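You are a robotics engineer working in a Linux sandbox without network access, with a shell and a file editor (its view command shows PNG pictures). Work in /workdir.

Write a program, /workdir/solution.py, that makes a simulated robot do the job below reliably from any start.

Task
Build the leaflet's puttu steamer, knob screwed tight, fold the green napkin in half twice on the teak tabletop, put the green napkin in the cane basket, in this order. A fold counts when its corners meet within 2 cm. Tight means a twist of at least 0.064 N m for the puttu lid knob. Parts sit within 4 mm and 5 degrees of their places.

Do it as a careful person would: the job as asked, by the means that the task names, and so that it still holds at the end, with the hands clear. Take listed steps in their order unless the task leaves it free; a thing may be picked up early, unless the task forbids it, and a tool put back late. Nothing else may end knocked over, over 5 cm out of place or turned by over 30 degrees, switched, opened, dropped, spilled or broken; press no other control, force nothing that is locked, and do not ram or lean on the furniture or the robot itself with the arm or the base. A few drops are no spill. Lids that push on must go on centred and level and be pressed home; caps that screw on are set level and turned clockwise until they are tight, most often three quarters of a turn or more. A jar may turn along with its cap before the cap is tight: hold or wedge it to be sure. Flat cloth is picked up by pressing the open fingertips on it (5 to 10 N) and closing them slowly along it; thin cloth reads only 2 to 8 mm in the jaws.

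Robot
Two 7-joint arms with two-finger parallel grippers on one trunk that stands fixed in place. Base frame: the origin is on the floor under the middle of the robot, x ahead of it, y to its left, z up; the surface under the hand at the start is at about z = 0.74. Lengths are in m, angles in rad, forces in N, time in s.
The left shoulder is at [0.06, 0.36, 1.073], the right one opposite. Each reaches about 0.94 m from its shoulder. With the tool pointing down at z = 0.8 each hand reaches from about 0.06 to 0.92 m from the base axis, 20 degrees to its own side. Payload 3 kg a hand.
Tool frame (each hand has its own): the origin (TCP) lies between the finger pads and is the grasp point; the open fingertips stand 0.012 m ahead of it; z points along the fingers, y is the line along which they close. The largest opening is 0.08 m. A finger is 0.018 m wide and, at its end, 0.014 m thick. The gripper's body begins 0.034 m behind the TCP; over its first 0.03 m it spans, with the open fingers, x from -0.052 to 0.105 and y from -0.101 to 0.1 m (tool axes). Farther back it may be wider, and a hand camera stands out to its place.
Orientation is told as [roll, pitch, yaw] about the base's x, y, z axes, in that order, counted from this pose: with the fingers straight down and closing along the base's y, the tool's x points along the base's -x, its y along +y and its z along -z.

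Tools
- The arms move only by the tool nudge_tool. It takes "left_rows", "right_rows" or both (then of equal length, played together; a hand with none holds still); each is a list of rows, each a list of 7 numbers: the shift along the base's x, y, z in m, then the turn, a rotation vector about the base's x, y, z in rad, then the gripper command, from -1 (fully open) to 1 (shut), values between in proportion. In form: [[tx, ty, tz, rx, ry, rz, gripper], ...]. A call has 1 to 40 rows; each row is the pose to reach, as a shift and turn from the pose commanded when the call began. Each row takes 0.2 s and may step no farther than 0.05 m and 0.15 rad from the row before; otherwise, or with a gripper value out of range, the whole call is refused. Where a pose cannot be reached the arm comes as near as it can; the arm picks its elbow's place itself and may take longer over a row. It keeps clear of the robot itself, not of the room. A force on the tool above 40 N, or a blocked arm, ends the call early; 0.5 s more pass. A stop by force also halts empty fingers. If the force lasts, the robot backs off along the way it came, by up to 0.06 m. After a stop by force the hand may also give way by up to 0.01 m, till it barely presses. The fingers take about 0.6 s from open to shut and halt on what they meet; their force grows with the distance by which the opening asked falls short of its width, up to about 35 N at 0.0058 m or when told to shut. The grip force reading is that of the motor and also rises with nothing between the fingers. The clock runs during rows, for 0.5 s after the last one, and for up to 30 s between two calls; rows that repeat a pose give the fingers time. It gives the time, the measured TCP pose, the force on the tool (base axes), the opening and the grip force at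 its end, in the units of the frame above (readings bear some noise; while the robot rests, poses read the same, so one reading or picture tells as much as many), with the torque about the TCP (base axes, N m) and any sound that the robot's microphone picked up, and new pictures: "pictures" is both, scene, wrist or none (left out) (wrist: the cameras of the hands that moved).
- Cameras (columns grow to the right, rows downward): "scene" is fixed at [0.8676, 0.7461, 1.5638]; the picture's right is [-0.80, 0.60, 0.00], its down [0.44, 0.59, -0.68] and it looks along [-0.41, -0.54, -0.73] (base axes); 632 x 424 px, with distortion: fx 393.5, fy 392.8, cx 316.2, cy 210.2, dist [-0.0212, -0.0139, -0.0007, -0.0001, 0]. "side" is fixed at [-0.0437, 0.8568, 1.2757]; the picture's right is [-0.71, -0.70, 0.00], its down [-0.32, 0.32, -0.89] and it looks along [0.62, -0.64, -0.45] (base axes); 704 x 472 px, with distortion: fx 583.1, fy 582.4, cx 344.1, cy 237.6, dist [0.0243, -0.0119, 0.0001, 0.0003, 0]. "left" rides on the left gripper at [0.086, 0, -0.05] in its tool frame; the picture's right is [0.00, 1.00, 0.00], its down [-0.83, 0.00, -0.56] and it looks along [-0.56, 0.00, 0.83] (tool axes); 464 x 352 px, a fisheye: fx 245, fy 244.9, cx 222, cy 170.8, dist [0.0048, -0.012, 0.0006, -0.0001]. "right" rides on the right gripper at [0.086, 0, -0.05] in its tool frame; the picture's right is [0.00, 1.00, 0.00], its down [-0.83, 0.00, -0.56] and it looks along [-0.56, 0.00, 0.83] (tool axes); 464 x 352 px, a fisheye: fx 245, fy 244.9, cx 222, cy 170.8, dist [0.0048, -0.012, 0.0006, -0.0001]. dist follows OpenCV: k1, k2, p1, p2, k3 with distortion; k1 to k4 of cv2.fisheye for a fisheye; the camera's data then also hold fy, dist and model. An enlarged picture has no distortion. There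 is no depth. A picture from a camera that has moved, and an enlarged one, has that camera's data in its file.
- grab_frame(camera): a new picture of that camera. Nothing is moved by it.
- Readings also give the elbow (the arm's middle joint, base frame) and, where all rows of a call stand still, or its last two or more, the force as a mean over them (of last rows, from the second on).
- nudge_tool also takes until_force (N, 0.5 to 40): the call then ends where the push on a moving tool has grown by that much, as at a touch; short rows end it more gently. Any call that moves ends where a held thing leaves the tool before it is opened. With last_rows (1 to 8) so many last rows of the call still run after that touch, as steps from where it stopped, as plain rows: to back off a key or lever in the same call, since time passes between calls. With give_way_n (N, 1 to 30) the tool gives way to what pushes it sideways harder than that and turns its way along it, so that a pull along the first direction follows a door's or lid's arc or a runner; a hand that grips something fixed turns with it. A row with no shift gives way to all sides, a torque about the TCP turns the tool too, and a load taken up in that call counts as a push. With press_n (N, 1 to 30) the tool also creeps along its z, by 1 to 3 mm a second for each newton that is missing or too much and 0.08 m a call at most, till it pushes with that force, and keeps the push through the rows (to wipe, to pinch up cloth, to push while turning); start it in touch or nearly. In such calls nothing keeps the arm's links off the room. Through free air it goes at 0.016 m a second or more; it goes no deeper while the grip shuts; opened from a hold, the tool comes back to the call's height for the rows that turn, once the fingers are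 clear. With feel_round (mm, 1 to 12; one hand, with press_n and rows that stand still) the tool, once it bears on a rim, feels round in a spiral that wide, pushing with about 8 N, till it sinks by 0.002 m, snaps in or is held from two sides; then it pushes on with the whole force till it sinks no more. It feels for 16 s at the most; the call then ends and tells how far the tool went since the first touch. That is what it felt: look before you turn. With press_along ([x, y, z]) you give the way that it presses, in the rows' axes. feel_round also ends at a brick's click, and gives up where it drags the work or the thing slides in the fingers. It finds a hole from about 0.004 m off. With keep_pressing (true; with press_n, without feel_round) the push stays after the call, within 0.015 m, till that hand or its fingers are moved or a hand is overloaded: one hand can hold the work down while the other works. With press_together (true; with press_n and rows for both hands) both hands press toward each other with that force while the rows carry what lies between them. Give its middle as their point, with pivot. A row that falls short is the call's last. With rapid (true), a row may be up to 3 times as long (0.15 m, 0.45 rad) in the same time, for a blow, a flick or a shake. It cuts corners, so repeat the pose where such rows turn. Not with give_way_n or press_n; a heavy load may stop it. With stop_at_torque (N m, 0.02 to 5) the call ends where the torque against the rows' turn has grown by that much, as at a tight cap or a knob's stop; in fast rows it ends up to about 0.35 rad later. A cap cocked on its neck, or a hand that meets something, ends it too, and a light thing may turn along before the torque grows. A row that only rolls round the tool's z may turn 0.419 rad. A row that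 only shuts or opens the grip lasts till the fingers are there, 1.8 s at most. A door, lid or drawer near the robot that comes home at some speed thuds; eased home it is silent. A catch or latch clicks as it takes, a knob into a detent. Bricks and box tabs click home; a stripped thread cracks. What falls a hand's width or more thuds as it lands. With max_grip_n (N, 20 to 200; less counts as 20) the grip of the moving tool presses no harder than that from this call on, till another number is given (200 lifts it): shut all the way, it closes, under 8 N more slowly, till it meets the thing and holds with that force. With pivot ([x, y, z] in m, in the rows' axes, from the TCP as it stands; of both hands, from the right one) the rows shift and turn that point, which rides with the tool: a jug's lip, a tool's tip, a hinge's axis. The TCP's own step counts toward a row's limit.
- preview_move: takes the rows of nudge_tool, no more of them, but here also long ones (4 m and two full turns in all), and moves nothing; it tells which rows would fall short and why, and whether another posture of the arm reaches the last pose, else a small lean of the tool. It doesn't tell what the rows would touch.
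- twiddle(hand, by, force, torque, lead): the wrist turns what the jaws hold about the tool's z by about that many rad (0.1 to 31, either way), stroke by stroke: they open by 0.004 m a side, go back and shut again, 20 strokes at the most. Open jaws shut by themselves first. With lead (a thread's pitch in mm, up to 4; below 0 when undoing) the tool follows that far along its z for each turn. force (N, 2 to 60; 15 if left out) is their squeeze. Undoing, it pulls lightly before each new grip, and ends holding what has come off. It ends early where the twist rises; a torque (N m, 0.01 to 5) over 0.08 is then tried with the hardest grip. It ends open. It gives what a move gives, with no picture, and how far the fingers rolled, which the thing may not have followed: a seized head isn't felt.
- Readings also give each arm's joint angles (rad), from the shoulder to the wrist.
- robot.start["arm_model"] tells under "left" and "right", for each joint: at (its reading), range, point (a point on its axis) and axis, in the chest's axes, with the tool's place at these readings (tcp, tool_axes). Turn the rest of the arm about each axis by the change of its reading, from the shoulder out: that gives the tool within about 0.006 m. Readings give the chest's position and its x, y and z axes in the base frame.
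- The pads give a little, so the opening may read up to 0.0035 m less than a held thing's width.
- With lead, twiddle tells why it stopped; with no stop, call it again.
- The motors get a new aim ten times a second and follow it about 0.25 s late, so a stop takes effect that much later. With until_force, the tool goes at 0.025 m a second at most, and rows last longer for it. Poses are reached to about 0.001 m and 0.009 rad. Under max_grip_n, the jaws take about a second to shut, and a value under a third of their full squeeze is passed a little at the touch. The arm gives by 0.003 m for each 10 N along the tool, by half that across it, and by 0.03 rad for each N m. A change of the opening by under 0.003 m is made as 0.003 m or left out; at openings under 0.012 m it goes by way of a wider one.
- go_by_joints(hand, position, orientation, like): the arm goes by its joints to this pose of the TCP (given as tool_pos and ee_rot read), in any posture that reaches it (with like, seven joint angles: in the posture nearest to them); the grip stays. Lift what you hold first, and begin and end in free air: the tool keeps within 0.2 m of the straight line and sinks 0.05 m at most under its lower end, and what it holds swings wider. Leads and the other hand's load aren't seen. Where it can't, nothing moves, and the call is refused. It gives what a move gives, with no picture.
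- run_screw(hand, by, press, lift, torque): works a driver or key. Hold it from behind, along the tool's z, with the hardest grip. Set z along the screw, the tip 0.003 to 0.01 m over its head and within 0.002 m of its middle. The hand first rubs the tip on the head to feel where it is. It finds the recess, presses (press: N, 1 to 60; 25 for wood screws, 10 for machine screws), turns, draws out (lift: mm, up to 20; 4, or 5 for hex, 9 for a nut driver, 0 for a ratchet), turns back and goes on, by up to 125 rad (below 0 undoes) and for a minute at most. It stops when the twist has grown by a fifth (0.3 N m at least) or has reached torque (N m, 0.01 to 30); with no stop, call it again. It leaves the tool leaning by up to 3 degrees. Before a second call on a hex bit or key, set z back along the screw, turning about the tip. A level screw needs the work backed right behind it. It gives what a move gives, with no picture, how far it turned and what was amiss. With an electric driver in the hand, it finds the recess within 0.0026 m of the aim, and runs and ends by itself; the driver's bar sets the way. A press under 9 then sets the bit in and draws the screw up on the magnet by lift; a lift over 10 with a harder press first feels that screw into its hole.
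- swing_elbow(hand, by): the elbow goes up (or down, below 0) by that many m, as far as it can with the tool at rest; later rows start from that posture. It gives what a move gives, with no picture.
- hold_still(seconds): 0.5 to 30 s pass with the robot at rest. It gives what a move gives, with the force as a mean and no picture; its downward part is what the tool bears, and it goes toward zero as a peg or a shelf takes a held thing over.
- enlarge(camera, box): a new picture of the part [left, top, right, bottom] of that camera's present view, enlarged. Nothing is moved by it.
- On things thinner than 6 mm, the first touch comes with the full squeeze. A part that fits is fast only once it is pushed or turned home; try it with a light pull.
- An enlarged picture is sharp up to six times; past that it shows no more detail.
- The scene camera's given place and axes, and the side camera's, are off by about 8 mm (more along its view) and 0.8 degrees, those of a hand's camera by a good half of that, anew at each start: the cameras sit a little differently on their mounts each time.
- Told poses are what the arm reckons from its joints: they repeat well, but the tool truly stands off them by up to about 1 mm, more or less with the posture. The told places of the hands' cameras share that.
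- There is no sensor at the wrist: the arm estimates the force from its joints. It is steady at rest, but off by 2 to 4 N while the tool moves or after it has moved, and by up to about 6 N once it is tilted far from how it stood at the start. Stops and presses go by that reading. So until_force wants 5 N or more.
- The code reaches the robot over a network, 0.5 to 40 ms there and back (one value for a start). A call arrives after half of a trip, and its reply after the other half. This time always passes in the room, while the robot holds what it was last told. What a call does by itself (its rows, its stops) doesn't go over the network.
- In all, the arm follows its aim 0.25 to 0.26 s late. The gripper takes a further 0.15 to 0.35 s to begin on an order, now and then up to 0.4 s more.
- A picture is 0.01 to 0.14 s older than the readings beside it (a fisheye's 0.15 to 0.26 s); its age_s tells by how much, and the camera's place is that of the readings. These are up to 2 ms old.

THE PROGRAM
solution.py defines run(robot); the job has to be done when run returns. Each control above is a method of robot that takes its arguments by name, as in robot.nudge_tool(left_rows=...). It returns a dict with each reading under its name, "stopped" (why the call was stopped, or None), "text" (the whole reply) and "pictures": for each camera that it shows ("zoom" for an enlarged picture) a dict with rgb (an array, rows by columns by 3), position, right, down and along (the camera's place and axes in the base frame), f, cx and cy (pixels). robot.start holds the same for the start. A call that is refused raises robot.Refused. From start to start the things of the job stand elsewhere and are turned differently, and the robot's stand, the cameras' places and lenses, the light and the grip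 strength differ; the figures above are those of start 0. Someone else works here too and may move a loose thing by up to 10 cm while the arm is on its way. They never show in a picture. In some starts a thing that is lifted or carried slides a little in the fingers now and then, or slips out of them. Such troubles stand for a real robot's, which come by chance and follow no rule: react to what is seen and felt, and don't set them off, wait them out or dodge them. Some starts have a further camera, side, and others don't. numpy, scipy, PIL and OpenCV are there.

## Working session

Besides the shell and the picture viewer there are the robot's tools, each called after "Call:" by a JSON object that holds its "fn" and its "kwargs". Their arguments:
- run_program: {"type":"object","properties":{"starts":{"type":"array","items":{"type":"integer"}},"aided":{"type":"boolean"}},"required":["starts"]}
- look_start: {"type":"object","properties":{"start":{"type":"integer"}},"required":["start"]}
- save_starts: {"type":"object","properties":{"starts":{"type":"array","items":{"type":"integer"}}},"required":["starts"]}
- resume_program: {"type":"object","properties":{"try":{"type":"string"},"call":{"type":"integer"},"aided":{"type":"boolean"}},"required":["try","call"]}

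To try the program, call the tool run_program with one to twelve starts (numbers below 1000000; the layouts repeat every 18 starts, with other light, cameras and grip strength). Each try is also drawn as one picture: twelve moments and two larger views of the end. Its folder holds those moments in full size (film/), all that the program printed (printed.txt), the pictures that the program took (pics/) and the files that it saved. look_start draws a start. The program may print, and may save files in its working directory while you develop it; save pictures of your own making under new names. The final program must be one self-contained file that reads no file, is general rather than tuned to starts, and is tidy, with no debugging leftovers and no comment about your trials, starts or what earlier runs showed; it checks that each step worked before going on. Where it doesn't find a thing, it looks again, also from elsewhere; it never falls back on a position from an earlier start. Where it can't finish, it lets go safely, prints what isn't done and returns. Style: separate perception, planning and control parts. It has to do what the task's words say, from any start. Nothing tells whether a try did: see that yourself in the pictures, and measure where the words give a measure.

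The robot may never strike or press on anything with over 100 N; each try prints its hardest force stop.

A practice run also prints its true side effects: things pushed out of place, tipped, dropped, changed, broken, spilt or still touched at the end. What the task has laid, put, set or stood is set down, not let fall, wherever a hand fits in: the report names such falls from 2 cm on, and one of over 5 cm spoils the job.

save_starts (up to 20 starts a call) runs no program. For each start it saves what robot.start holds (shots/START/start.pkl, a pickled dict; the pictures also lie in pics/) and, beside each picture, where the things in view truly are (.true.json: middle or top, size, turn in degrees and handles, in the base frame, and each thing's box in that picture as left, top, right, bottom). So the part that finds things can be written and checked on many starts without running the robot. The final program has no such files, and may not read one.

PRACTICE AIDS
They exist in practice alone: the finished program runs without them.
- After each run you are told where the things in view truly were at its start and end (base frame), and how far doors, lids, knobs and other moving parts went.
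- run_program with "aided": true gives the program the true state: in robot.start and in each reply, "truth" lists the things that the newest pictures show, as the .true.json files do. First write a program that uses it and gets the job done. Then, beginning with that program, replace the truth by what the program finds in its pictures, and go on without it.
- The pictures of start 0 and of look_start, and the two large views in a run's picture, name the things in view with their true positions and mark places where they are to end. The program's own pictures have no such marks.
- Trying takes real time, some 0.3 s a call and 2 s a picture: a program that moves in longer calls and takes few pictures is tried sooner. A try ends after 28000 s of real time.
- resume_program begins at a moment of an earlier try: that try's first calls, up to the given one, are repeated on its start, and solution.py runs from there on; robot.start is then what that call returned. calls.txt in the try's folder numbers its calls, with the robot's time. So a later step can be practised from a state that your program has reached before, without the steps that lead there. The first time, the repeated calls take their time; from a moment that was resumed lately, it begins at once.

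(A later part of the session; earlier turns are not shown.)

```bash
cd /workdir && ls && wc -l src/*.py && cat src/60_rig.py
```

```text
__pycache__
dev
pics
runs
shots
solution.py
src
start0
tmp
   126 src/00_geometry.py
   120 src/10_camera.py
   146 src/20_shapes.py
    88 src/22_fit.py
   260 src/24_room.py
   148 src/30_napkin.py
    57 src/40_kinematics.py
   184 src/42_clearance.py
   169 src/44_grasps.py
   324 src/46_lays.py
   105 src/60_rig.py
   136 src/62_pilot.py
   262 src/64_steamer.py
   119 src/66_cloth.py
  2244 total
# ---------------------------------------------------------------------------
# Control: the robot's calls
# ---------------------------------------------------------------------------

ROW_TIME = 0.2
MAX_ROWS = 40


class Rig:
    """The robot with its latest readings, moved by absolute poses."""

    def __init__(self, robot):
        self.robot = robot
        self.readings = dict(robot.start)
        chest = Pose(np.array(self.readings["chest position"]), np.array(self.readings["chest axes"]).T)
        self.arms = {hand: ArmModel(robot.start["arm_model"][hand], chest) for hand in HANDS}
        self.opening = {hand: FULL_OPENING if self.width(hand) > 0.02 else 0.0 for hand in HANDS}

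    def call(self, control, **arguments):
        try:
            reply = getattr(self.robot, control)(**arguments)
        except self.robot.Refused as refusal:
            raise StepFailed(f"{control} was refused: {refusal}") from refusal
        self.readings.update(reply)
        return reply

    def pose(self, hand):
        axes = Rotation.from_euler("xyz", self.readings[hand + "_ee_rot"]).as_matrix() @ FINGERS_DOWN
        return Pose(np.array(self.readings[hand + "_tool_pos"]), axes)

    def joints(self, hand):
        return np.array(self.readings[hand + "_joint angles"])

    def width(self, hand):
        return self.readings[hand + "_grip_width"]

    def force(self, hand):
        return np.array(self.readings[hand + "_wrist_force"])

    def wait(self, seconds):
        self.call("hold_still", seconds=seconds)

    def play(self, steps, go_on=False, **options):
        """Play {hand: [(pose, opening), ...]} and give the last reply; with go_on, a loss of what is held does not end it."""
        total, done = len(next(iter(steps.values()))), 0
        while True:
            rows = {}
            for hand, row_goals in steps.items():
                start = self.pose(hand)
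                rows[hand] = np.array([np.r_[pose.p - start.p, turn_vector(pose.R @ start.R.T), 1 - 2 * opening / FULL_OPENING]
                                       for pose, opening in row_goals[done:done + MAX_ROWS]])
                if done and norm(rows[hand][0, :3]) > 0.045:
                    return self.play({hand: [(self.pose(hand).blend(goals[done][0], 0.5), goals[done][1]), *goals[done:]]
                                      for hand, goals in steps.items()}, go_on, **options)
            turned = np.max([norm(r[:, 3:6]) for r in rows.values()], axis=0)
            count = int(np.argmax(turned > 2.8)) or len(turned)
            reply = self.call("nudge_tool", **{hand + "_rows": r[:count].tolist() for hand, r in rows.items()}, **options)
            lost = go_on and re.search(r"row (\d+).*left the tool", reply["stopped"] or "")
            done += int(lost[1]) if lost else count
            for hand, row_goals in steps.items():
                self.opening[hand] = row_goals[done - 1][1]
            if lost:
                reply["stopped"] = None
            if done == total or reply["stopped"] or "out of reach" in reply["text"]:
                return reply

    def follow(self, paths, speed=0.2, spin=0.6, rest=0, **options):
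        """Take the hands through their waypoints {hand: [pose, ...]} together."""
        steps = {hand: [] for hand in paths}
        legs = {hand: list(itertools.pairwise([self.pose(hand), *path])) for hand, path in paths.items()}
        for leg in zip(*legs.values()):
            seconds = max(max(norm(b.p - a.p) / speed, norm(turn_vector(b.R @ a.R.T)) / spin) for a, b in leg)
            count = max(1, int(np.ceil(seconds / ROW_TIME - 0.1)))
            for hand, (a, b) in zip(paths, leg):
                steps[hand] += [(a.blend(b, (i + 1) / count), self.opening[hand]) for i in range(count)]
        return self.play({hand: rows + rows[-1:] * rest for hand, rows in steps.items()}, **options)

    def glide(self, paths, within=0.003, **options):
        """As follow, but the hands have to arrive; a small miss is corrected."""
        for _ in range(3):
            reply = self.follow(paths, **options)
            paths = {hand: path[-1:] for hand, path in paths.items()}
            miss = max(max(norm(self.pose(hand).p - goal.p), 0.06 * norm(turn_vector(self.pose(hand).R @ goal.R.T)))
                       for hand, (goal,) in paths.items())
            if reply["stopped"] or miss < within or "out of reach" in reply["text"]:
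                break
        if reply["stopped"] or miss > 0.006:
            raise StepFailed(f"a hand did not get to its place ({reply['stopped'] or 'out of reach'})")

    def move(self, hand, *path, **options):
        return self.glide({hand: path}, **options)

    def swing(self, hand, pose):
        """Go to a pose in free air, by the joints where the arm has to change its posture."""
        joints, margin = (x[0] for x in self.arms[hand].solve([pose]))
        if margin < 0:
            raise StepFailed(f"the {hand} hand cannot reach {np.round(pose.p, 2)}")
        angles = Rotation.from_matrix(pose.R @ FINGERS_DOWN).as_euler("xyz")
        self.call("go_by_joints", hand=hand, position=pose.p.tolist(), orientation=angles.tolist(), like=joints.tolist())

    def jaws(self, hands, *openings, **options):
        """Take the fingers of the hands through the openings."""
        return self.play({hand: [(self.pose(hand), opening) for opening in openings] for hand in hands}, go_on=True, **options)
```

```bash
cd /workdir && cat src/64_steamer.py
```

```text
# ---------------------------------------------------------------------------
# Control: the steamer
# ---------------------------------------------------------------------------

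TOUCH_FORCE = 6
SEAT_TOLERANCE = 0.0035
THREAD_TURNS, THREAD_PITCH = 3, 0.001
ROLL_SPEED = 0.7


class Builder:
    """Stacks the parts on one upright axis.

    Each part is drawn onto the tool's axis by two grips a quarter turn apart, and so is the pot; the height at
    which a part then comes to rest tells whether it is in its seat.
    """

    def __init__(self, pilot):
        self.pilot, self.rig, self.room = pilot, pilot.rig, pilot.room
        self.stack, self.foot, self.grip, self.last_setting = [], None, None, None

    @property
    def tool(self):
        return self.rig.pose(BUILDER)

    @property
    def joints(self):
        return self.rig.joints(BUILDER)

    def is_holding(self):
        return self.grip is not None and abs(self.rig.width(BUILDER) - self.grip.width) < min(0.005, self.grip.width - 0.0004) + 0.002 * (self.grip.width < 0.005)

    def check_hold(self):
        if not self.is_holding():
            raise StepFailed(f"the {self.grip.part.name} is not in the fingers")

    def creep(self, goal):
        """Move slowly to the goal; tells whether a touch ended the move."""
        return bool(self.rig.follow({BUILDER: [goal]}, speed=0.022, until_force=TOUCH_FORCE)["stopped"])

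    def press(self, force, rows=4):
        return self.rig.play({BUILDER: [(self.tool, self.rig.opening[BUILDER])] * rows}, press_n=force)

    def close(self, grip):
        self.grip = grip
        self.rig.jaws([BUILDER], (2 * grip.width + grip.ready) / 3, grip.asked, grip.asked)
        if not self.is_holding():
            self.rig.jaws([BUILDER], grip.asked, grip.asked)
        self.check_hold()

    def open(self, opening):
        self.rig.jaws([BUILDER], opening, opening)
        self.grip = None

    def withdraw(self):
        """Open the fingers, draw them off and open them wide."""
        if self.grip is not None:
            self.open(self.grip.ready if self.grip.asked else min(self.grip.ready, self.grip.width + 0.014))
        self.rig.follow({BUILDER: [backed(self.tool)]}, speed=0.12)
        self.rig.opening[BUILDER] = FULL_OPENING
        self.rig.follow({BUILDER: [self.pilot.space().lifted(BUILDER, self.tool, self.tool.p[2] + 0.02)]}, speed=0.04)

    def grasp(self, grip, pose):
        """Bring the fingers round the part that has this pose, and close them."""
        goal = pose @ grip.tool
        self.pilot.travel(BUILDER, backed(goal))
        self.open(grip.ready)
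        self.rig.move(BUILDER, backed(goal, 0.04), within=0.001, speed=0.1)
        if self.creep(goal) and norm(self.tool.p - goal.p) > 0.004:
            raise StepFailed(f"the fingers ran into something on the way to the {grip.part.name}")
        self.close(grip)

    def bob(self):
        """Lift the held part off its support and stand it there again, so that it follows the fingers."""
        start = self.tool
        self.rig.follow({BUILDER: [start.raised(0.003), start]}, speed=0.01)

    def grasp_centred(self, first, second, pose):
        self.grasp(first, pose)
        self.bob()
        self.open(first.ready)
        self.rig.move(BUILDER, Pose(self.tool.p, (pose @ second.tool).R), within=0.0006, spin=ROLL_SPEED)
        self.close(second)

    def carry(self, goals):
        """Carry the held part to over the easiest of the goals for the tool, and give that goal."""
        part = self.grip.part
        goal, path = plan_transfer(self.pilot.space([part]), self.grip, self.tool, goals)
        try:
            self.rig.move(BUILDER, path[0], speed=0.06)
            self.check_hold()
            self.rig.move(BUILDER, *path[1:], within=0.001, speed=0.16, spin=ROLL_SPEED)
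        finally:
            self.room.parts[part] = self.tool @ self.grip.tool.inverse()
        self.check_hold()
        return goal

    def lower(self, goal):
        """Lower the held part till it bears; gives the tool's height over the goal."""
        if not self.creep(goal.raised(0.012)):
            self.rig.move(BUILDER, goal.raised(0.011), within=0.0004, speed=0.02)
        for _ in range(2):
            touched = self.rig.follow({BUILDER: [goal.raised(-0.012)]}, speed=0.012, until_force=TOUCH_FORCE)["stopped"]
            if not touched or self.tool.p[2] < goal.p[2] + 0.006:
                break
        if touched:
            self.press(TOUCH_FORCE, 3)
        self.check_hold()
        self.room.parts[self.grip.part] = self.tool @ self.grip.tool.inverse()
        return self.tool.p[2] - goal.p[2]

    def set_down(self, spot=None):
        """Stand the held part on the spot, or on a free one near by."""
        if spot is None:
            spot = free_spot(self.pilot.space([self.grip.part]), self.grip.part, self.tool.p)
        self.lower(self.carry(settings(self.grip, spot)))
        self.withdraw()

    def clear_hand(self):
        """After a mishap: set down what is still held, and take the hand away."""
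        if self.is_holding():
            self.set_down()
        else:
            self.withdraw()

    def relocate(self, part, pose, spot=None):
        self.grasp(plan_pick(self.pilot.space([part]), part, pose, self.joints), pose)
        self.set_down(spot)

    def take(self, part):
        """End up holding the part upright and on the tool's axis."""
        for _ in range(7):
            pose = self.pilot.locate(part)
            upright = frame(at_height(pose.p, self.room.floor(pose.p)), heading(pose.R[:, 0]))
            upright = upright.shifted(level(pose.axis) * part.body.rims[0, 1])
            grips = stands_firm(self.room, part, pose) and plan_centring(self.pilot.space([part]), part, upright, self.joints)
            try:
                if grips:
                    return self.grasp_centred(*grips, upright)
                self.relocate(part, pose)
            except StepFailed as trouble:
                print(f"Taking the {part.name}: {trouble}.")
                self.clear_hand()
        raise StepFailed(f"the {part.name} could not be taken")

    def centre_stack(self, top, pose):
        """Draw the top part of the stack onto the tool's axis, which becomes the steamer's."""
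        foot = pose @ (UP * top.body.rims[0, 1])
        floor = self.room.floor(foot)
        for part in {top, *self.stack}:
            self.room.parts[part] = frame(at_height(foot, floor + SEAT_HEIGHTS[part]), heading(self.room.parts[part].R[:, 0]))
        grips = plan_centring(self.pilot.space([top, SIEVE] if top is CUP and SIEVE in self.stack else [top]), top, self.room.parts[top], self.joints)
        if grips is None:
            raise StepFailed("the hand has no room at the steamer")
        self.grasp_centred(*grips, self.room.parts[top])
        self.bob()
        self.foot = at_height(self.tool.p, floor)
        self.withdraw()

    def stand_pot(self):
        site = building_site(self.pilot.space([POT]))
        self.relocate(POT, self.pilot.locate(POT), site)
        self.centre_stack(POT, self.room.parts[POT])

    def snap_cup(self):
        """Press the cup home, held as it is and then, if need be, with shut fingers on its floor."""
        if "snap" in self.press(30, 7)["text"]:
            return
        self.open(0.0)
        self.creep(self.tool.raised(-0.022))
        if "snap" not in self.press(30, 9)["text"]:
            raise StepFailed("the cup did not click onto the nozzle")

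    def roll(self, axis, angle, **options):
        """Turn the tool about the steamer's axis, anticlockwise for an angle above 0."""
        count = int(abs(angle) / 2.6) + 1
        start = heading(-self.tool.R[:, 0])
        for share in np.arange(1, count + 1) / count:
            goal = Pose(at_height(axis, self.tool.p[2]), pointing_down(start + share * angle))
            if self.rig.follow({BUILDER: [goal]}, spin=ROLL_SPEED, **options)["stopped"]:
                raise StepFailed("the hand was stopped while it turned the knob")

    def screw(self, axis, angle):
        """Turn the held knob down by the angle, stroke by stroke; the push keeps the lid from turning along."""
        arm, grip = self.rig.arms[BUILDER], self.grip
        while angle > 0.05:
            if self.joints[6] - arm.low[6] - 0.3 < min(angle, 1.0):
                self.open(grip.width + 0.012)
                self.roll(axis, min(arm.high[6] - 0.3 - self.joints[6], angle))
                self.close(grip)
            stroke = min(self.joints[6] - arm.low[6] - 0.3, angle)
            angle -= stroke
            self.roll(axis, -stroke, press_n=15 if angle < 2 else 8)

    def tighten_knob(self, axis):
        """Screw the knob down till the cup turns along, which under the push takes well over the twist asked for."""
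        grip, start = self.grip, self.tool.p[2]
        self.screw(axis, 2 * np.pi * THREAD_TURNS + 1.0)
        for _ in range(3):
            end, before = self.tool, self.room.parts[CUP]
            self.withdraw()
            views = self.pilot.look_round(np.array([before @ (UP * 0.05)]), 0.11, (0.24, 0.28), (1.0, 0.85, 1.15), 2)
            self.room.parts[CUP] = with_handle(CUP, before, views)
            if angle_between(self.room.parts[CUP].R[:, 0], before.R[:, 0]) > 0.3:
                return
            self.grasp(grip, Pose(at_height(axis, end.p[2]), end.R) @ grip.tool.inverse())
            self.screw(axis, 4.0)
        sunk = start - self.tool.p[2]
        self.withdraw()
        if sunk < 0.7 * THREAD_TURNS * THREAD_PITCH:
            raise StepFailed("the knob does not screw down")

    def add(self, part):
        self.take(part)
        seat = self.foot + UP * (SEAT_HEIGHTS[part] + {CUP: 0.001, KNOB: THREAD_TURNS * THREAD_PITCH}.get(part, 0.0))
        goals = settings(self.grip, seat)
        goal = self.carry([Pose(goals[0].p, self.last_setting.R)] if part is KNOB else goals)
        height = self.lower(goal)
        if part is KNOB and SEAT_TOLERANCE < height < 0.01:
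            self.rig.play({BUILDER: [(self.tool, self.grip.asked)] * 3}, press_n=8, feel_round=3)
            height = self.tool.p[2] - goal.p[2]
        if abs(height) > SEAT_TOLERANCE:
            raise StepFailed(f"the {part.name} came to rest {1000 * height:.0f} mm off the height of its seat")
        self.last_setting = goal
        if part is KNOB:
            self.tighten_knob(self.tool.p)
            return
        if part is CUP:
            self.snap_cup()
        self.withdraw()

    def recover(self, part):
        """Get the part off the steamer, see how much of that still stands, and find its axis anew."""
        if not self.is_holding() and part is not POT:
            self.withdraw()
            pose = self.pilot.locate(part)
            if self.room.rise(pose.p) > 0.06:
                self.relocate(part, pose)
        else:
            self.clear_hand()
        while self.stack:
            top = CUP if self.stack[-1] is SIEVE else self.stack[-1]
            pose = self.pilot.locate(top)
            if angle_between(pose.axis, UP) < 0.2 and abs(self.room.rise(pose.p) - SEAT_HEIGHTS[top]) < 0.012 and top is not POT:
                return self.centre_stack(top, pose)
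            del self.stack[self.stack.index(top):]

    def build(self):
        mishaps = 0
        while len(self.stack) < len(PARTS):
            part = PARTS[len(self.stack)]
            try:
                self.stand_pot() if part is POT else self.add(part)
                self.stack.append(part)
            except StepFailed as trouble:
                print(f"Building the steamer: {trouble}.")
                mishaps += 1
                if mishaps > 7:
                    raise
                self.recover(part)
```

```bash
cd /workdir && cat src/62_pilot.py && cat tmp/a_common.py tmp/e_b1.py dev/exp.sh dev/dbg.py
```

```text
# ---------------------------------------------------------------------------
# Control: moving about the room and looking
# ---------------------------------------------------------------------------

class Pilot:
    """Takes the hands from place to place and keeps the picture of the room."""

    def __init__(self, robot):
        self.rig, self.room, self.mount = Rig(robot), Room(), Mount()

    def space(self, without=()):
        return Space(self.rig.arms, self.room, without)

    def travel(self, hand, goal):
        """Go to the goal, straight if it is near and the way is free, else over everything and down on it from above."""
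        rig, space = self.rig, self.space()
        if space.is_short_way(hand, rig.pose(hand), goal, rig.joints(hand)):
            rig.move(hand, goal, spin=0.7)
            return
        up, over = space.route(hand, rig.pose(hand), goal, rig.opening[hand])
        if norm(up.p - rig.pose(hand).p) > 0.005:
            rig.follow({hand: [up]})
        try:
            rig.swing(hand, over)
        except StepFailed:
            rig.swing(hand, space.parked(hand))
            rig.swing(hand, over)
        if norm(goal.p - rig.pose(hand).p) > 0.004:
            rig.move(hand, goal)

    def park(self, hand):
        place = self.space().parked(hand)
        if norm(self.rig.pose(hand).p - place.p) > 0.05:
            self.travel(hand, place)

    def lens(self):
        return self.rig.call("grab_frame", camera=LOOKER)["pictures"][LOOKER]

    def picture(self, points=None, margin=0.0):
        """A picture from the looking hand, enlarged round the points if any are given."""
        rig = self.rig
        tool, opening = rig.pose(LOOKER), rig.width(LOOKER)
        if points is None:
            return View(rig.call("grab_frame", camera=LOOKER)["pictures"][LOOKER], tool, opening, self.mount)
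        pixels = vec(self.lens["cx"], self.lens["cy"]) + self.lens["f"] * sight_angles(tool, points)
        border = self.lens["f"] * margin / norm(points.mean(axis=0) - tool @ CAMERA_MOUNT)
        box = np.array([pixels.min(axis=0) - border, pixels.max(axis=0) + border]).clip(0, self.lens["rgb"].shape[1::-1])
        return View(rig.call("enlarge", camera=LOOKER, box=box.astype(int).ravel().tolist())["pictures"]["zoom"], tool, opening, self.mount)

    def look(self, points, margin, distances, elevations, yaws=ALL_ROUND):
        self.park(other(LOOKER))
        self.travel(LOOKER, plan_look(self.space(), self.rig.joints(LOOKER), points, distances, elevations, yaws))
        self.rig.wait(0.5)
        return self.picture(points, margin)

    def look_round(self, points, margin, distances, elevations, count):
        """Pictures of the points from so many different sides, or from as many as can be reached."""
        views, yaws = [], ALL_ROUND
        for _ in range(count):
            try:
                views.append(self.look(points, margin, distances, elevations, yaws))
            except StepFailed:
                if not views:
                    raise
                break
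            yaws = yaws[np.abs(wrap(yaws - heading(points.mean(axis=0) - views[-1].told.p))) > 0.5 * count]
        return views

    def overlook(self):
        """Find the table and its furniture in one picture from high up, and give that picture."""
        self.park(other(LOOKER))
        for aim in (vec(0.56, 0.2, TABLE), vec(0.56, 0.35, TABLE), vec(0.56, 0.05, TABLE)):
            try:
                self.rig.swing(LOOKER, viewpoint(aim, 0.58, np.pi, 1.5, 0.1))
                self.rig.wait(0.5)
                view = self.picture()
                self.mount.cast = colour_cast(view)
                vars(self.room).update(vars(find_room(view)))
                return view
            except StepFailed as trouble:
                print(f"Looking over the table: {trouble}.")
        raise StepFailed("the table with the board and the basket cannot be made out")

    def survey(self):
        """Find everything, and with the board as a gauge the true place of the hand's camera."""
        room, overview = self.room, self.overlook()
        views = self.look_round(room.board @ (BOARD.corners * (1.15, 1.5, 1)), 0.02, (0.42, 0.38, 0.46), (1.2, 1.35, 1.05), 3)
        board = fit({BOARD: room.board}, [overview, *views], (0.012, 0.008, 0.005, 0.003, 0.002, 0.0015), mount=self.mount)[BOARD]
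        vars(room).update(vars(find_room(overview)), board=board)
        for part in (POT, LID, NOZZLE, CUP, SIEVE, KNOB):
            pose = find_part(part, views, room)
            if pose is not None:
                room.parts[part] = pose
        room.parts = fit({BOARD: board, **room.parts}, [overview, *views], FINE, mount=self.mount)
        room.board = room.parts.pop(BOARD)
        room.napkin = rough_napkin(overview)

    def search(self, part):
        """Look for a part ever farther from where it was last seen."""
        room = self.room
        first = room.parts[part].p if part in room.parts else room.board.p
        middles = [first, *sorted((vec(room.front + 0.24, y, TABLE) for y in np.arange(-0.2, room.ends[1] - 0.1, 0.25)), key=lambda p: norm(p - first))]
        for middle, size in zip(middles, [0.15] + [0.24] * len(middles)):
            pose = find_part(part, self.look_round(middle + ring(size, 0, 8), 0.02, (0.38, 0.43, 0.33), (1.2, 1.35, 1.05), 2), room)
            if pose is not None:
                return pose
        raise StepFailed(f"the {part.name} is nowhere to be seen")

    def inspect(self, part, pose):
        """The part's pose as seen from close by, or None if it is not there."""
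        middle = np.array([pose @ (UP * part.height / 2)])
        margin = 0.03 + (0.09 if part.handle else max(part.radius, part.height / 2))
        distances = 0.16 + part.height / 2 + vec(0, 0.03, 0.07, 0.12)
        views = self.look_round(middle, margin, distances, (1.15, 1.0, 1.3), 2)
        pose = find_part(part, views, self.room)
        if part is not KNOB or pose is None:
            return pose
        if right_way_up(pose, views) is None:
            yaws = heading(pose.axis) + np.add.outer((0, np.pi), (0, -0.25, 0.25, -0.45, 0.45)).ravel()
            views.append(self.look(middle, margin, distances, (0.65, 0.8), yaws))
            pose = refine(part, pose, views)[0]
        return right_way_up(pose, views) or pose

    def locate(self, part):
        """Find the part, wherever it is now, and note its pose."""
        for attempt in range(3):
            if attempt or part not in self.room.parts:
                self.room.parts[part] = self.search(part)
            pose = self.inspect(part, self.room.parts[part])
            if pose is not None:
                self.room.parts[part] = pose
                return pose
        raise StepFailed(f"the {part.name} cannot be made out")


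def tcheck(tag,S,q):
    t=TRUTH.get(NAMES[S])
    if t and q is not None: log('  ',tag,S.name,'err',np.round(1000*(q@vec(.0245*(S is CUP),0,S.height/2)-t['centre']),1),'tilt %.0f/%d'%(np.degrees(angle_between(q.axis,UP)),t['tilt']),'true',t['centre'],t['yaw'])
    else: log('  ',tag,S.name,'NONE',t and t['centre'])
CNT=[0]; KEEP=[True]
_lr=Pilot.look
def _lk(P,*a,**k):
    v=_lr(P,*a,**k); CNT[0]+=1
    if KEEP[0]: keep('v%02d'%CNT[0],v)
    return v
Pilot.look=_lk
_insp=Pilot.inspect
def inspect(P,S,q):
    n=CNT[0]; r=_insp(P,S,q); tcheck('inspect v%d-%d #%d t%s'%(n+1,CNT[0],P.rig.ncall,P.rig.readings['time']),S,r); return r
Pilot.inspect=inspect
_low=Builder.lower
def lower(B,goal):
    h=_low(B,goal); log('   lower',B.grip.part.name,'h %.1f'%(1000*h),'dxy',np.round(1000*(B.tool.p-goal.p)[:2],1),'w',B.rig.width('left'),'F',B.rig.force('left')); tcheck('held',B.grip.part,B.room.parts[B.grip.part]); return h
Builder.lower=lower
_cl=Builder.close
def close(B,g):
    try: _cl(B,g)
    finally: log('   close',g.part.name,'pitch %.1f'%g.pitch,B.rig.width('left'),g.width)
Builder.close=close
_add=Builder.add
def add(B,S):
    _add(B,S); B.pilot.picture(); log('ADDED',S.name,'#%d'%B.rig.ncall,'t',B.rig.readings['time'],'real %.0f'%(time.time()-T0),'foot',B.foot); tlog('on',*[x for x in B.stack+[S] if NAMES[x] in TRUTH])
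Builder.add=add
_sc=Builder.screw
def screw(B,a,n):
    z=B.tool.p[2]; y=[TRUTH[NAMES[S]]['yaw'] for S in (KNOB,LID,CUP)]; _sc(B,a,n); log('   screw %.1f sunk %.1f'%(n,1000*(z-B.tool.p[2])),'yaws',y,[TRUTH[NAMES[S]]['yaw'] for S in (KNOB,LID,CUP)],'T',B.rig.readings['left_wrist_torque'])
Builder.screw=screw
def print(*a): log('PRINT',*a); builtins.print(*a)
def arm_survey(P,n):
    g=P.rig; R=P.room; rng=np.random.default_rng(int(1e6*abs(P.mount.error[0]))); lane=(R.board.p[1]+R.basket.p[1])/2; F=Folder(P); rec=[]
    while n:
        mid=vec(R.front+rng.uniform(.1,.35),lane+rng.uniform(-.15,.15),rng.choice([.85,.85,1.1])); psi=rng.choice([-1,1])*rng.uniform(.5,1.6); lean=rng.choice([0,.2]); S=P.space()
        def poses(span): return {h:frame(mid,psi)@Pose(vec(0,s*span/2,0),pointing_down(-s*np.pi/2,(0,-s*lean))) for h,s in zip(HANDS,(1,-1))}
        a,b=poses(.38),poses(.12)
        if min(S.ease(h,[a[h],b[h]],.05)[0].min() for h in HANDS)<.3 or S.path_ease({h:[a[h],a[h]] for h in HANDS},.05)<.3: continue
        n-=1
        try:
            for h in HANDS: P.travel(h,a[h].shifted(vec(0,.07 if h=='left' else -.07,.05)))
            g.opening.update(left=.05,right=.05); g.follow({h:[a[h]] for h in HANDS}); r=g.follow({h:[b[h]] for h in HANDS},speed=.05)
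            span=norm(g.pose('left').p-g.pose('right').p); J={h:g.joints(h)[None] for h in HANDS}; M={h:g.arms[h].solve([g.pose(h)])[0] for h in HANDS}
            gap=lambda J:gap_between(*(arm_balls(g.arms[h],J[h]) for h in HANDS))[0]
            log('ARM mid',mid,'psi %.2f lean %.1f span %.3f gap %.3f model %.3f'%(psi,lean,span,gap(J),gap(M)),r['stopped']); rec.append((mid,psi,lean,span,J,M,r['stopped'],r['text']))
            g.follow({h:[a[h]] for h in HANDS}); g.follow({h:[a[h].shifted(vec(0,.1 if h=='left' else -.1,.05))] for h in HANDS})
        except StepFailed as e: log('ARM fail',mid,psi,e,[g.joints(h) for h in HANDS]); rec.append((mid,psi,lean,None,{h:g.joints(h)[None] for h in HANDS},None,str(e),''))
        pickle.dump(rec,open('arm.pkl','wb'))
@guarded
def run(P):
    import traceback
    P.survey(); log('mount',P.mount.error*1000,'front',P.room.front)
    for S in PARTS: tcheck('survey',S,P.room.parts.get(S))
    B=Builder(P)
    try: B.build()
    except Exception: log(traceback.format_exc())
    arm_survey(P,5)
#!/bin/bash
# solution.py = all sources + debug helpers + experiment from stdin
cd /workdir; cat src/*.py dev/dbg.py - > solution.py; python3 -m py_compile solution.py
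import builtins, pickle, time, json, os
np.set_printoptions(precision=4,suppress=True,linewidth=170)
_log=open('log.txt','w'); T0=time.time()
def log(*a): builtins.print(*a,file=_log,flush=True)
TRUTH={}
_call=Rig.call
def _note(r):
    for t in r.get('truth') or []: TRUTH[t['name']+('T' if 'top' in t else '')]=t
def call(s,control,**k):
    r=_call(s,control,**k); _note(r); s.ncall=getattr(s,'ncall',0)+1
    odd=[l for l in r['text'].split('\n') if not l.startswith(('time','left_','right_','chest','left joints allow','right joints allow','taken','stops so far')) and 'cx and cy' not in l]
    if odd: log('  #%d t=%s'%(s.ncall,s.readings['time']),control,' | '.join(odd)[:400])
    return r
Rig.call=call
def state(g,h,tag=''):
    r=g.readings; log(tag,h,'#%d'%g.ncall,'t',r['time'],'real %.0f'%(time.time()-T0),'p',g.pose(h).p,'rot',r[h+'_ee_rot'],'F',g.force(h),'w',g.width(h),'gf',r[h+'_grasp_force'],'q',np.round(g.joints(h),2))
def keep(name,v):
    v=pickle.loads(pickle.dumps({k:(x.p,x.R) if isinstance(x,Pose) else x for k,x in vars(v).items() if k not in('raw_colours','hidden','mount')}|{'error':v.mount.error,'cast':v.mount.cast,'truth':dict(TRUTH)}))
    pickle.dump(v,open(name+'.vw','wb'))
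def _project(c,P):
    A=np.array([c['right'],c['down'],c['along']]); q=(np.array(P)-c['position'])@A.T
    return np.stack([c['cx']+c['f']*q[:,0]/q[:,2],c['cy']+c['f']*q[:,1]/q[:,2]],1)
_cams={}
def zoom_at(g,name,P,rad,cam='scene'):
    if cam not in _cams: _cams[cam]=g.robot.start['pictures'].get(cam) or g.call('grab_frame',camera=cam)['pictures'][cam]
    c=_cams[cam]; H,W=c['rgb'].shape[:2]; u=_project(c,np.array([P]))[0]; k=c['f']*rad/norm(np.array(P)-c['position'])
    try: p=g.call('enlarge',camera=cam,box=[int(x) for x in (max(0,u[0]-k),max(0,u[1]-k),min(W,u[0]+k),min(H,u[1]+k))])['pictures']['zoom']; cv2.imwrite(name+'.png',p['rgb'][:,:,::-1])
    except StepFailed: pass
def guarded(f):
    def run(robot):
        import traceback
        P=Pilot(robot); P.rig.ncall=0; _note(robot.start)
        try: f(P)
        except Exception: log(traceback.format_exc())
        log('end t %s real %.0f'%(P.rig.readings['time'],time.time()-T0))
    return run
NAMES={POT:'puttu pot',NOZZLE:'steam nozzle',CUP:'puttu cup',SIEVE:'sieve disc',LID:'puttu cup lid',KNOB:'puttu lid knob'}
def tpose(S):
    t=TRUTH[NAMES[S]]; R=turn(UP*np.radians(t['yaw'])); c=np.array(t['centre'])
    return Pose(c-R@[.0245 if S is CUP else 0,0,S.height/2],R)
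def tlog(tag,*Ss):
    for S in Ss:
        t=TRUTH[NAMES[S]]; log(' ',tag,S.name,'foot',tpose(S).p,'yaw',t['yaw'],'tilt',t['tilt'])
def cd(tag):
    if 'green napkin' not in TRUTH: return
    c=np.array(TRUTH['green napkin']['own_corners']); log(tag,'dist',{f'{i}{j}':round(1000*norm(c[i]-c[j])) for i,j in itertools.combinations(range(4),2)},c.tolist())
    return c
def draw_nap(N,view,truth=None,marks=()):
    P=N.plan; im=sample(view.rgb,view.project(P.grid))[:,:,::-1].copy(); I=lambda p:tuple(np.round(P.cells(np.array(p))).astype(int))
    for p,h in zip(N.outline,N.hem_likeness):
        cv2.circle(im,I(p),1,(255,80,0) if h>.3 else (0,0,0),-1)
    for t in N.tips:
        if t.likeness>.3: cv2.putText(im,'%.2f'%t.likeness,I(t.p-.025*t.inward-[0,.02,0]),0,.7,(0,255,255),2)
        if t.likeness>.55:
            for w in (1,-1): cv2.circle(im,I(N.run(t.index,w*N.hem_length(t,w))),6,(255,0,255),2)
    if truth and 'green napkin' in truth:
      for i,c in enumerate(truth['green napkin']['own_corners']): cv2.circle(im,I(c),4,(0,0,255),-1); cv2.putText(im,'%d:%d'%(i,round(c[2]*1000-741)),I(np.array(c)+[.022,.004,0]),0,.6,(80,80,255),2)
    for m in marks: cv2.drawMarker(im,I(m),(255,255,0),0,22,2)
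    cv2.putText(im,'%.2f'%N.share,(5,im.shape[0]-8),0,.8,(255,255,255),2)
    return im[::-1,::-1] if 0 else im
def restore(P,s):
    g=P.rig; R=P.room; D=SAVED[s]; TRUTH.update({k:v for k,v in D['truth'].items() if k not in TRUTH})
    P.mount.cast=np.array(D['cast']); P.mount.error=np.array(D['error'])
    t=TRUTH['teak tabletopT']['top']; R.front=t[0]-.39; R.ends=(t[1]-.7775,t[1]+.7775)
    def fp(n,off): t=TRUTH[n]; return frame(at_height(t['centre'],TABLE),np.radians(t['yaw']+off))
    R.board=fp('yellow prep board',90); R.basket=fp('cane basket',90); R.leaflet=fp('puttu steamer leaflet',90)@frame(vec(-.0965,0,0),0)
    R.parts={S:tpose(S) for S in PARTS if NAMES[S] in TRUTH}; c=np.array(TRUTH['green napkin']['corners']+TRUTH['green napkin']['own_corners']); R.napkin=c*[1,1,0]+[0,0,TABLE]
def closeup(P,name,p,d=.2,el=.5,r=.06,yaws=ALL_ROUND):
    try: v=P.look(np.array([p]),r,(d,d+.04),(el,el+.15,el+.3),yaws); cv2.imwrite(name+'.png',v.rgb[:,:,::-1])
    except StepFailed as e: log('closeup',name,e)
```

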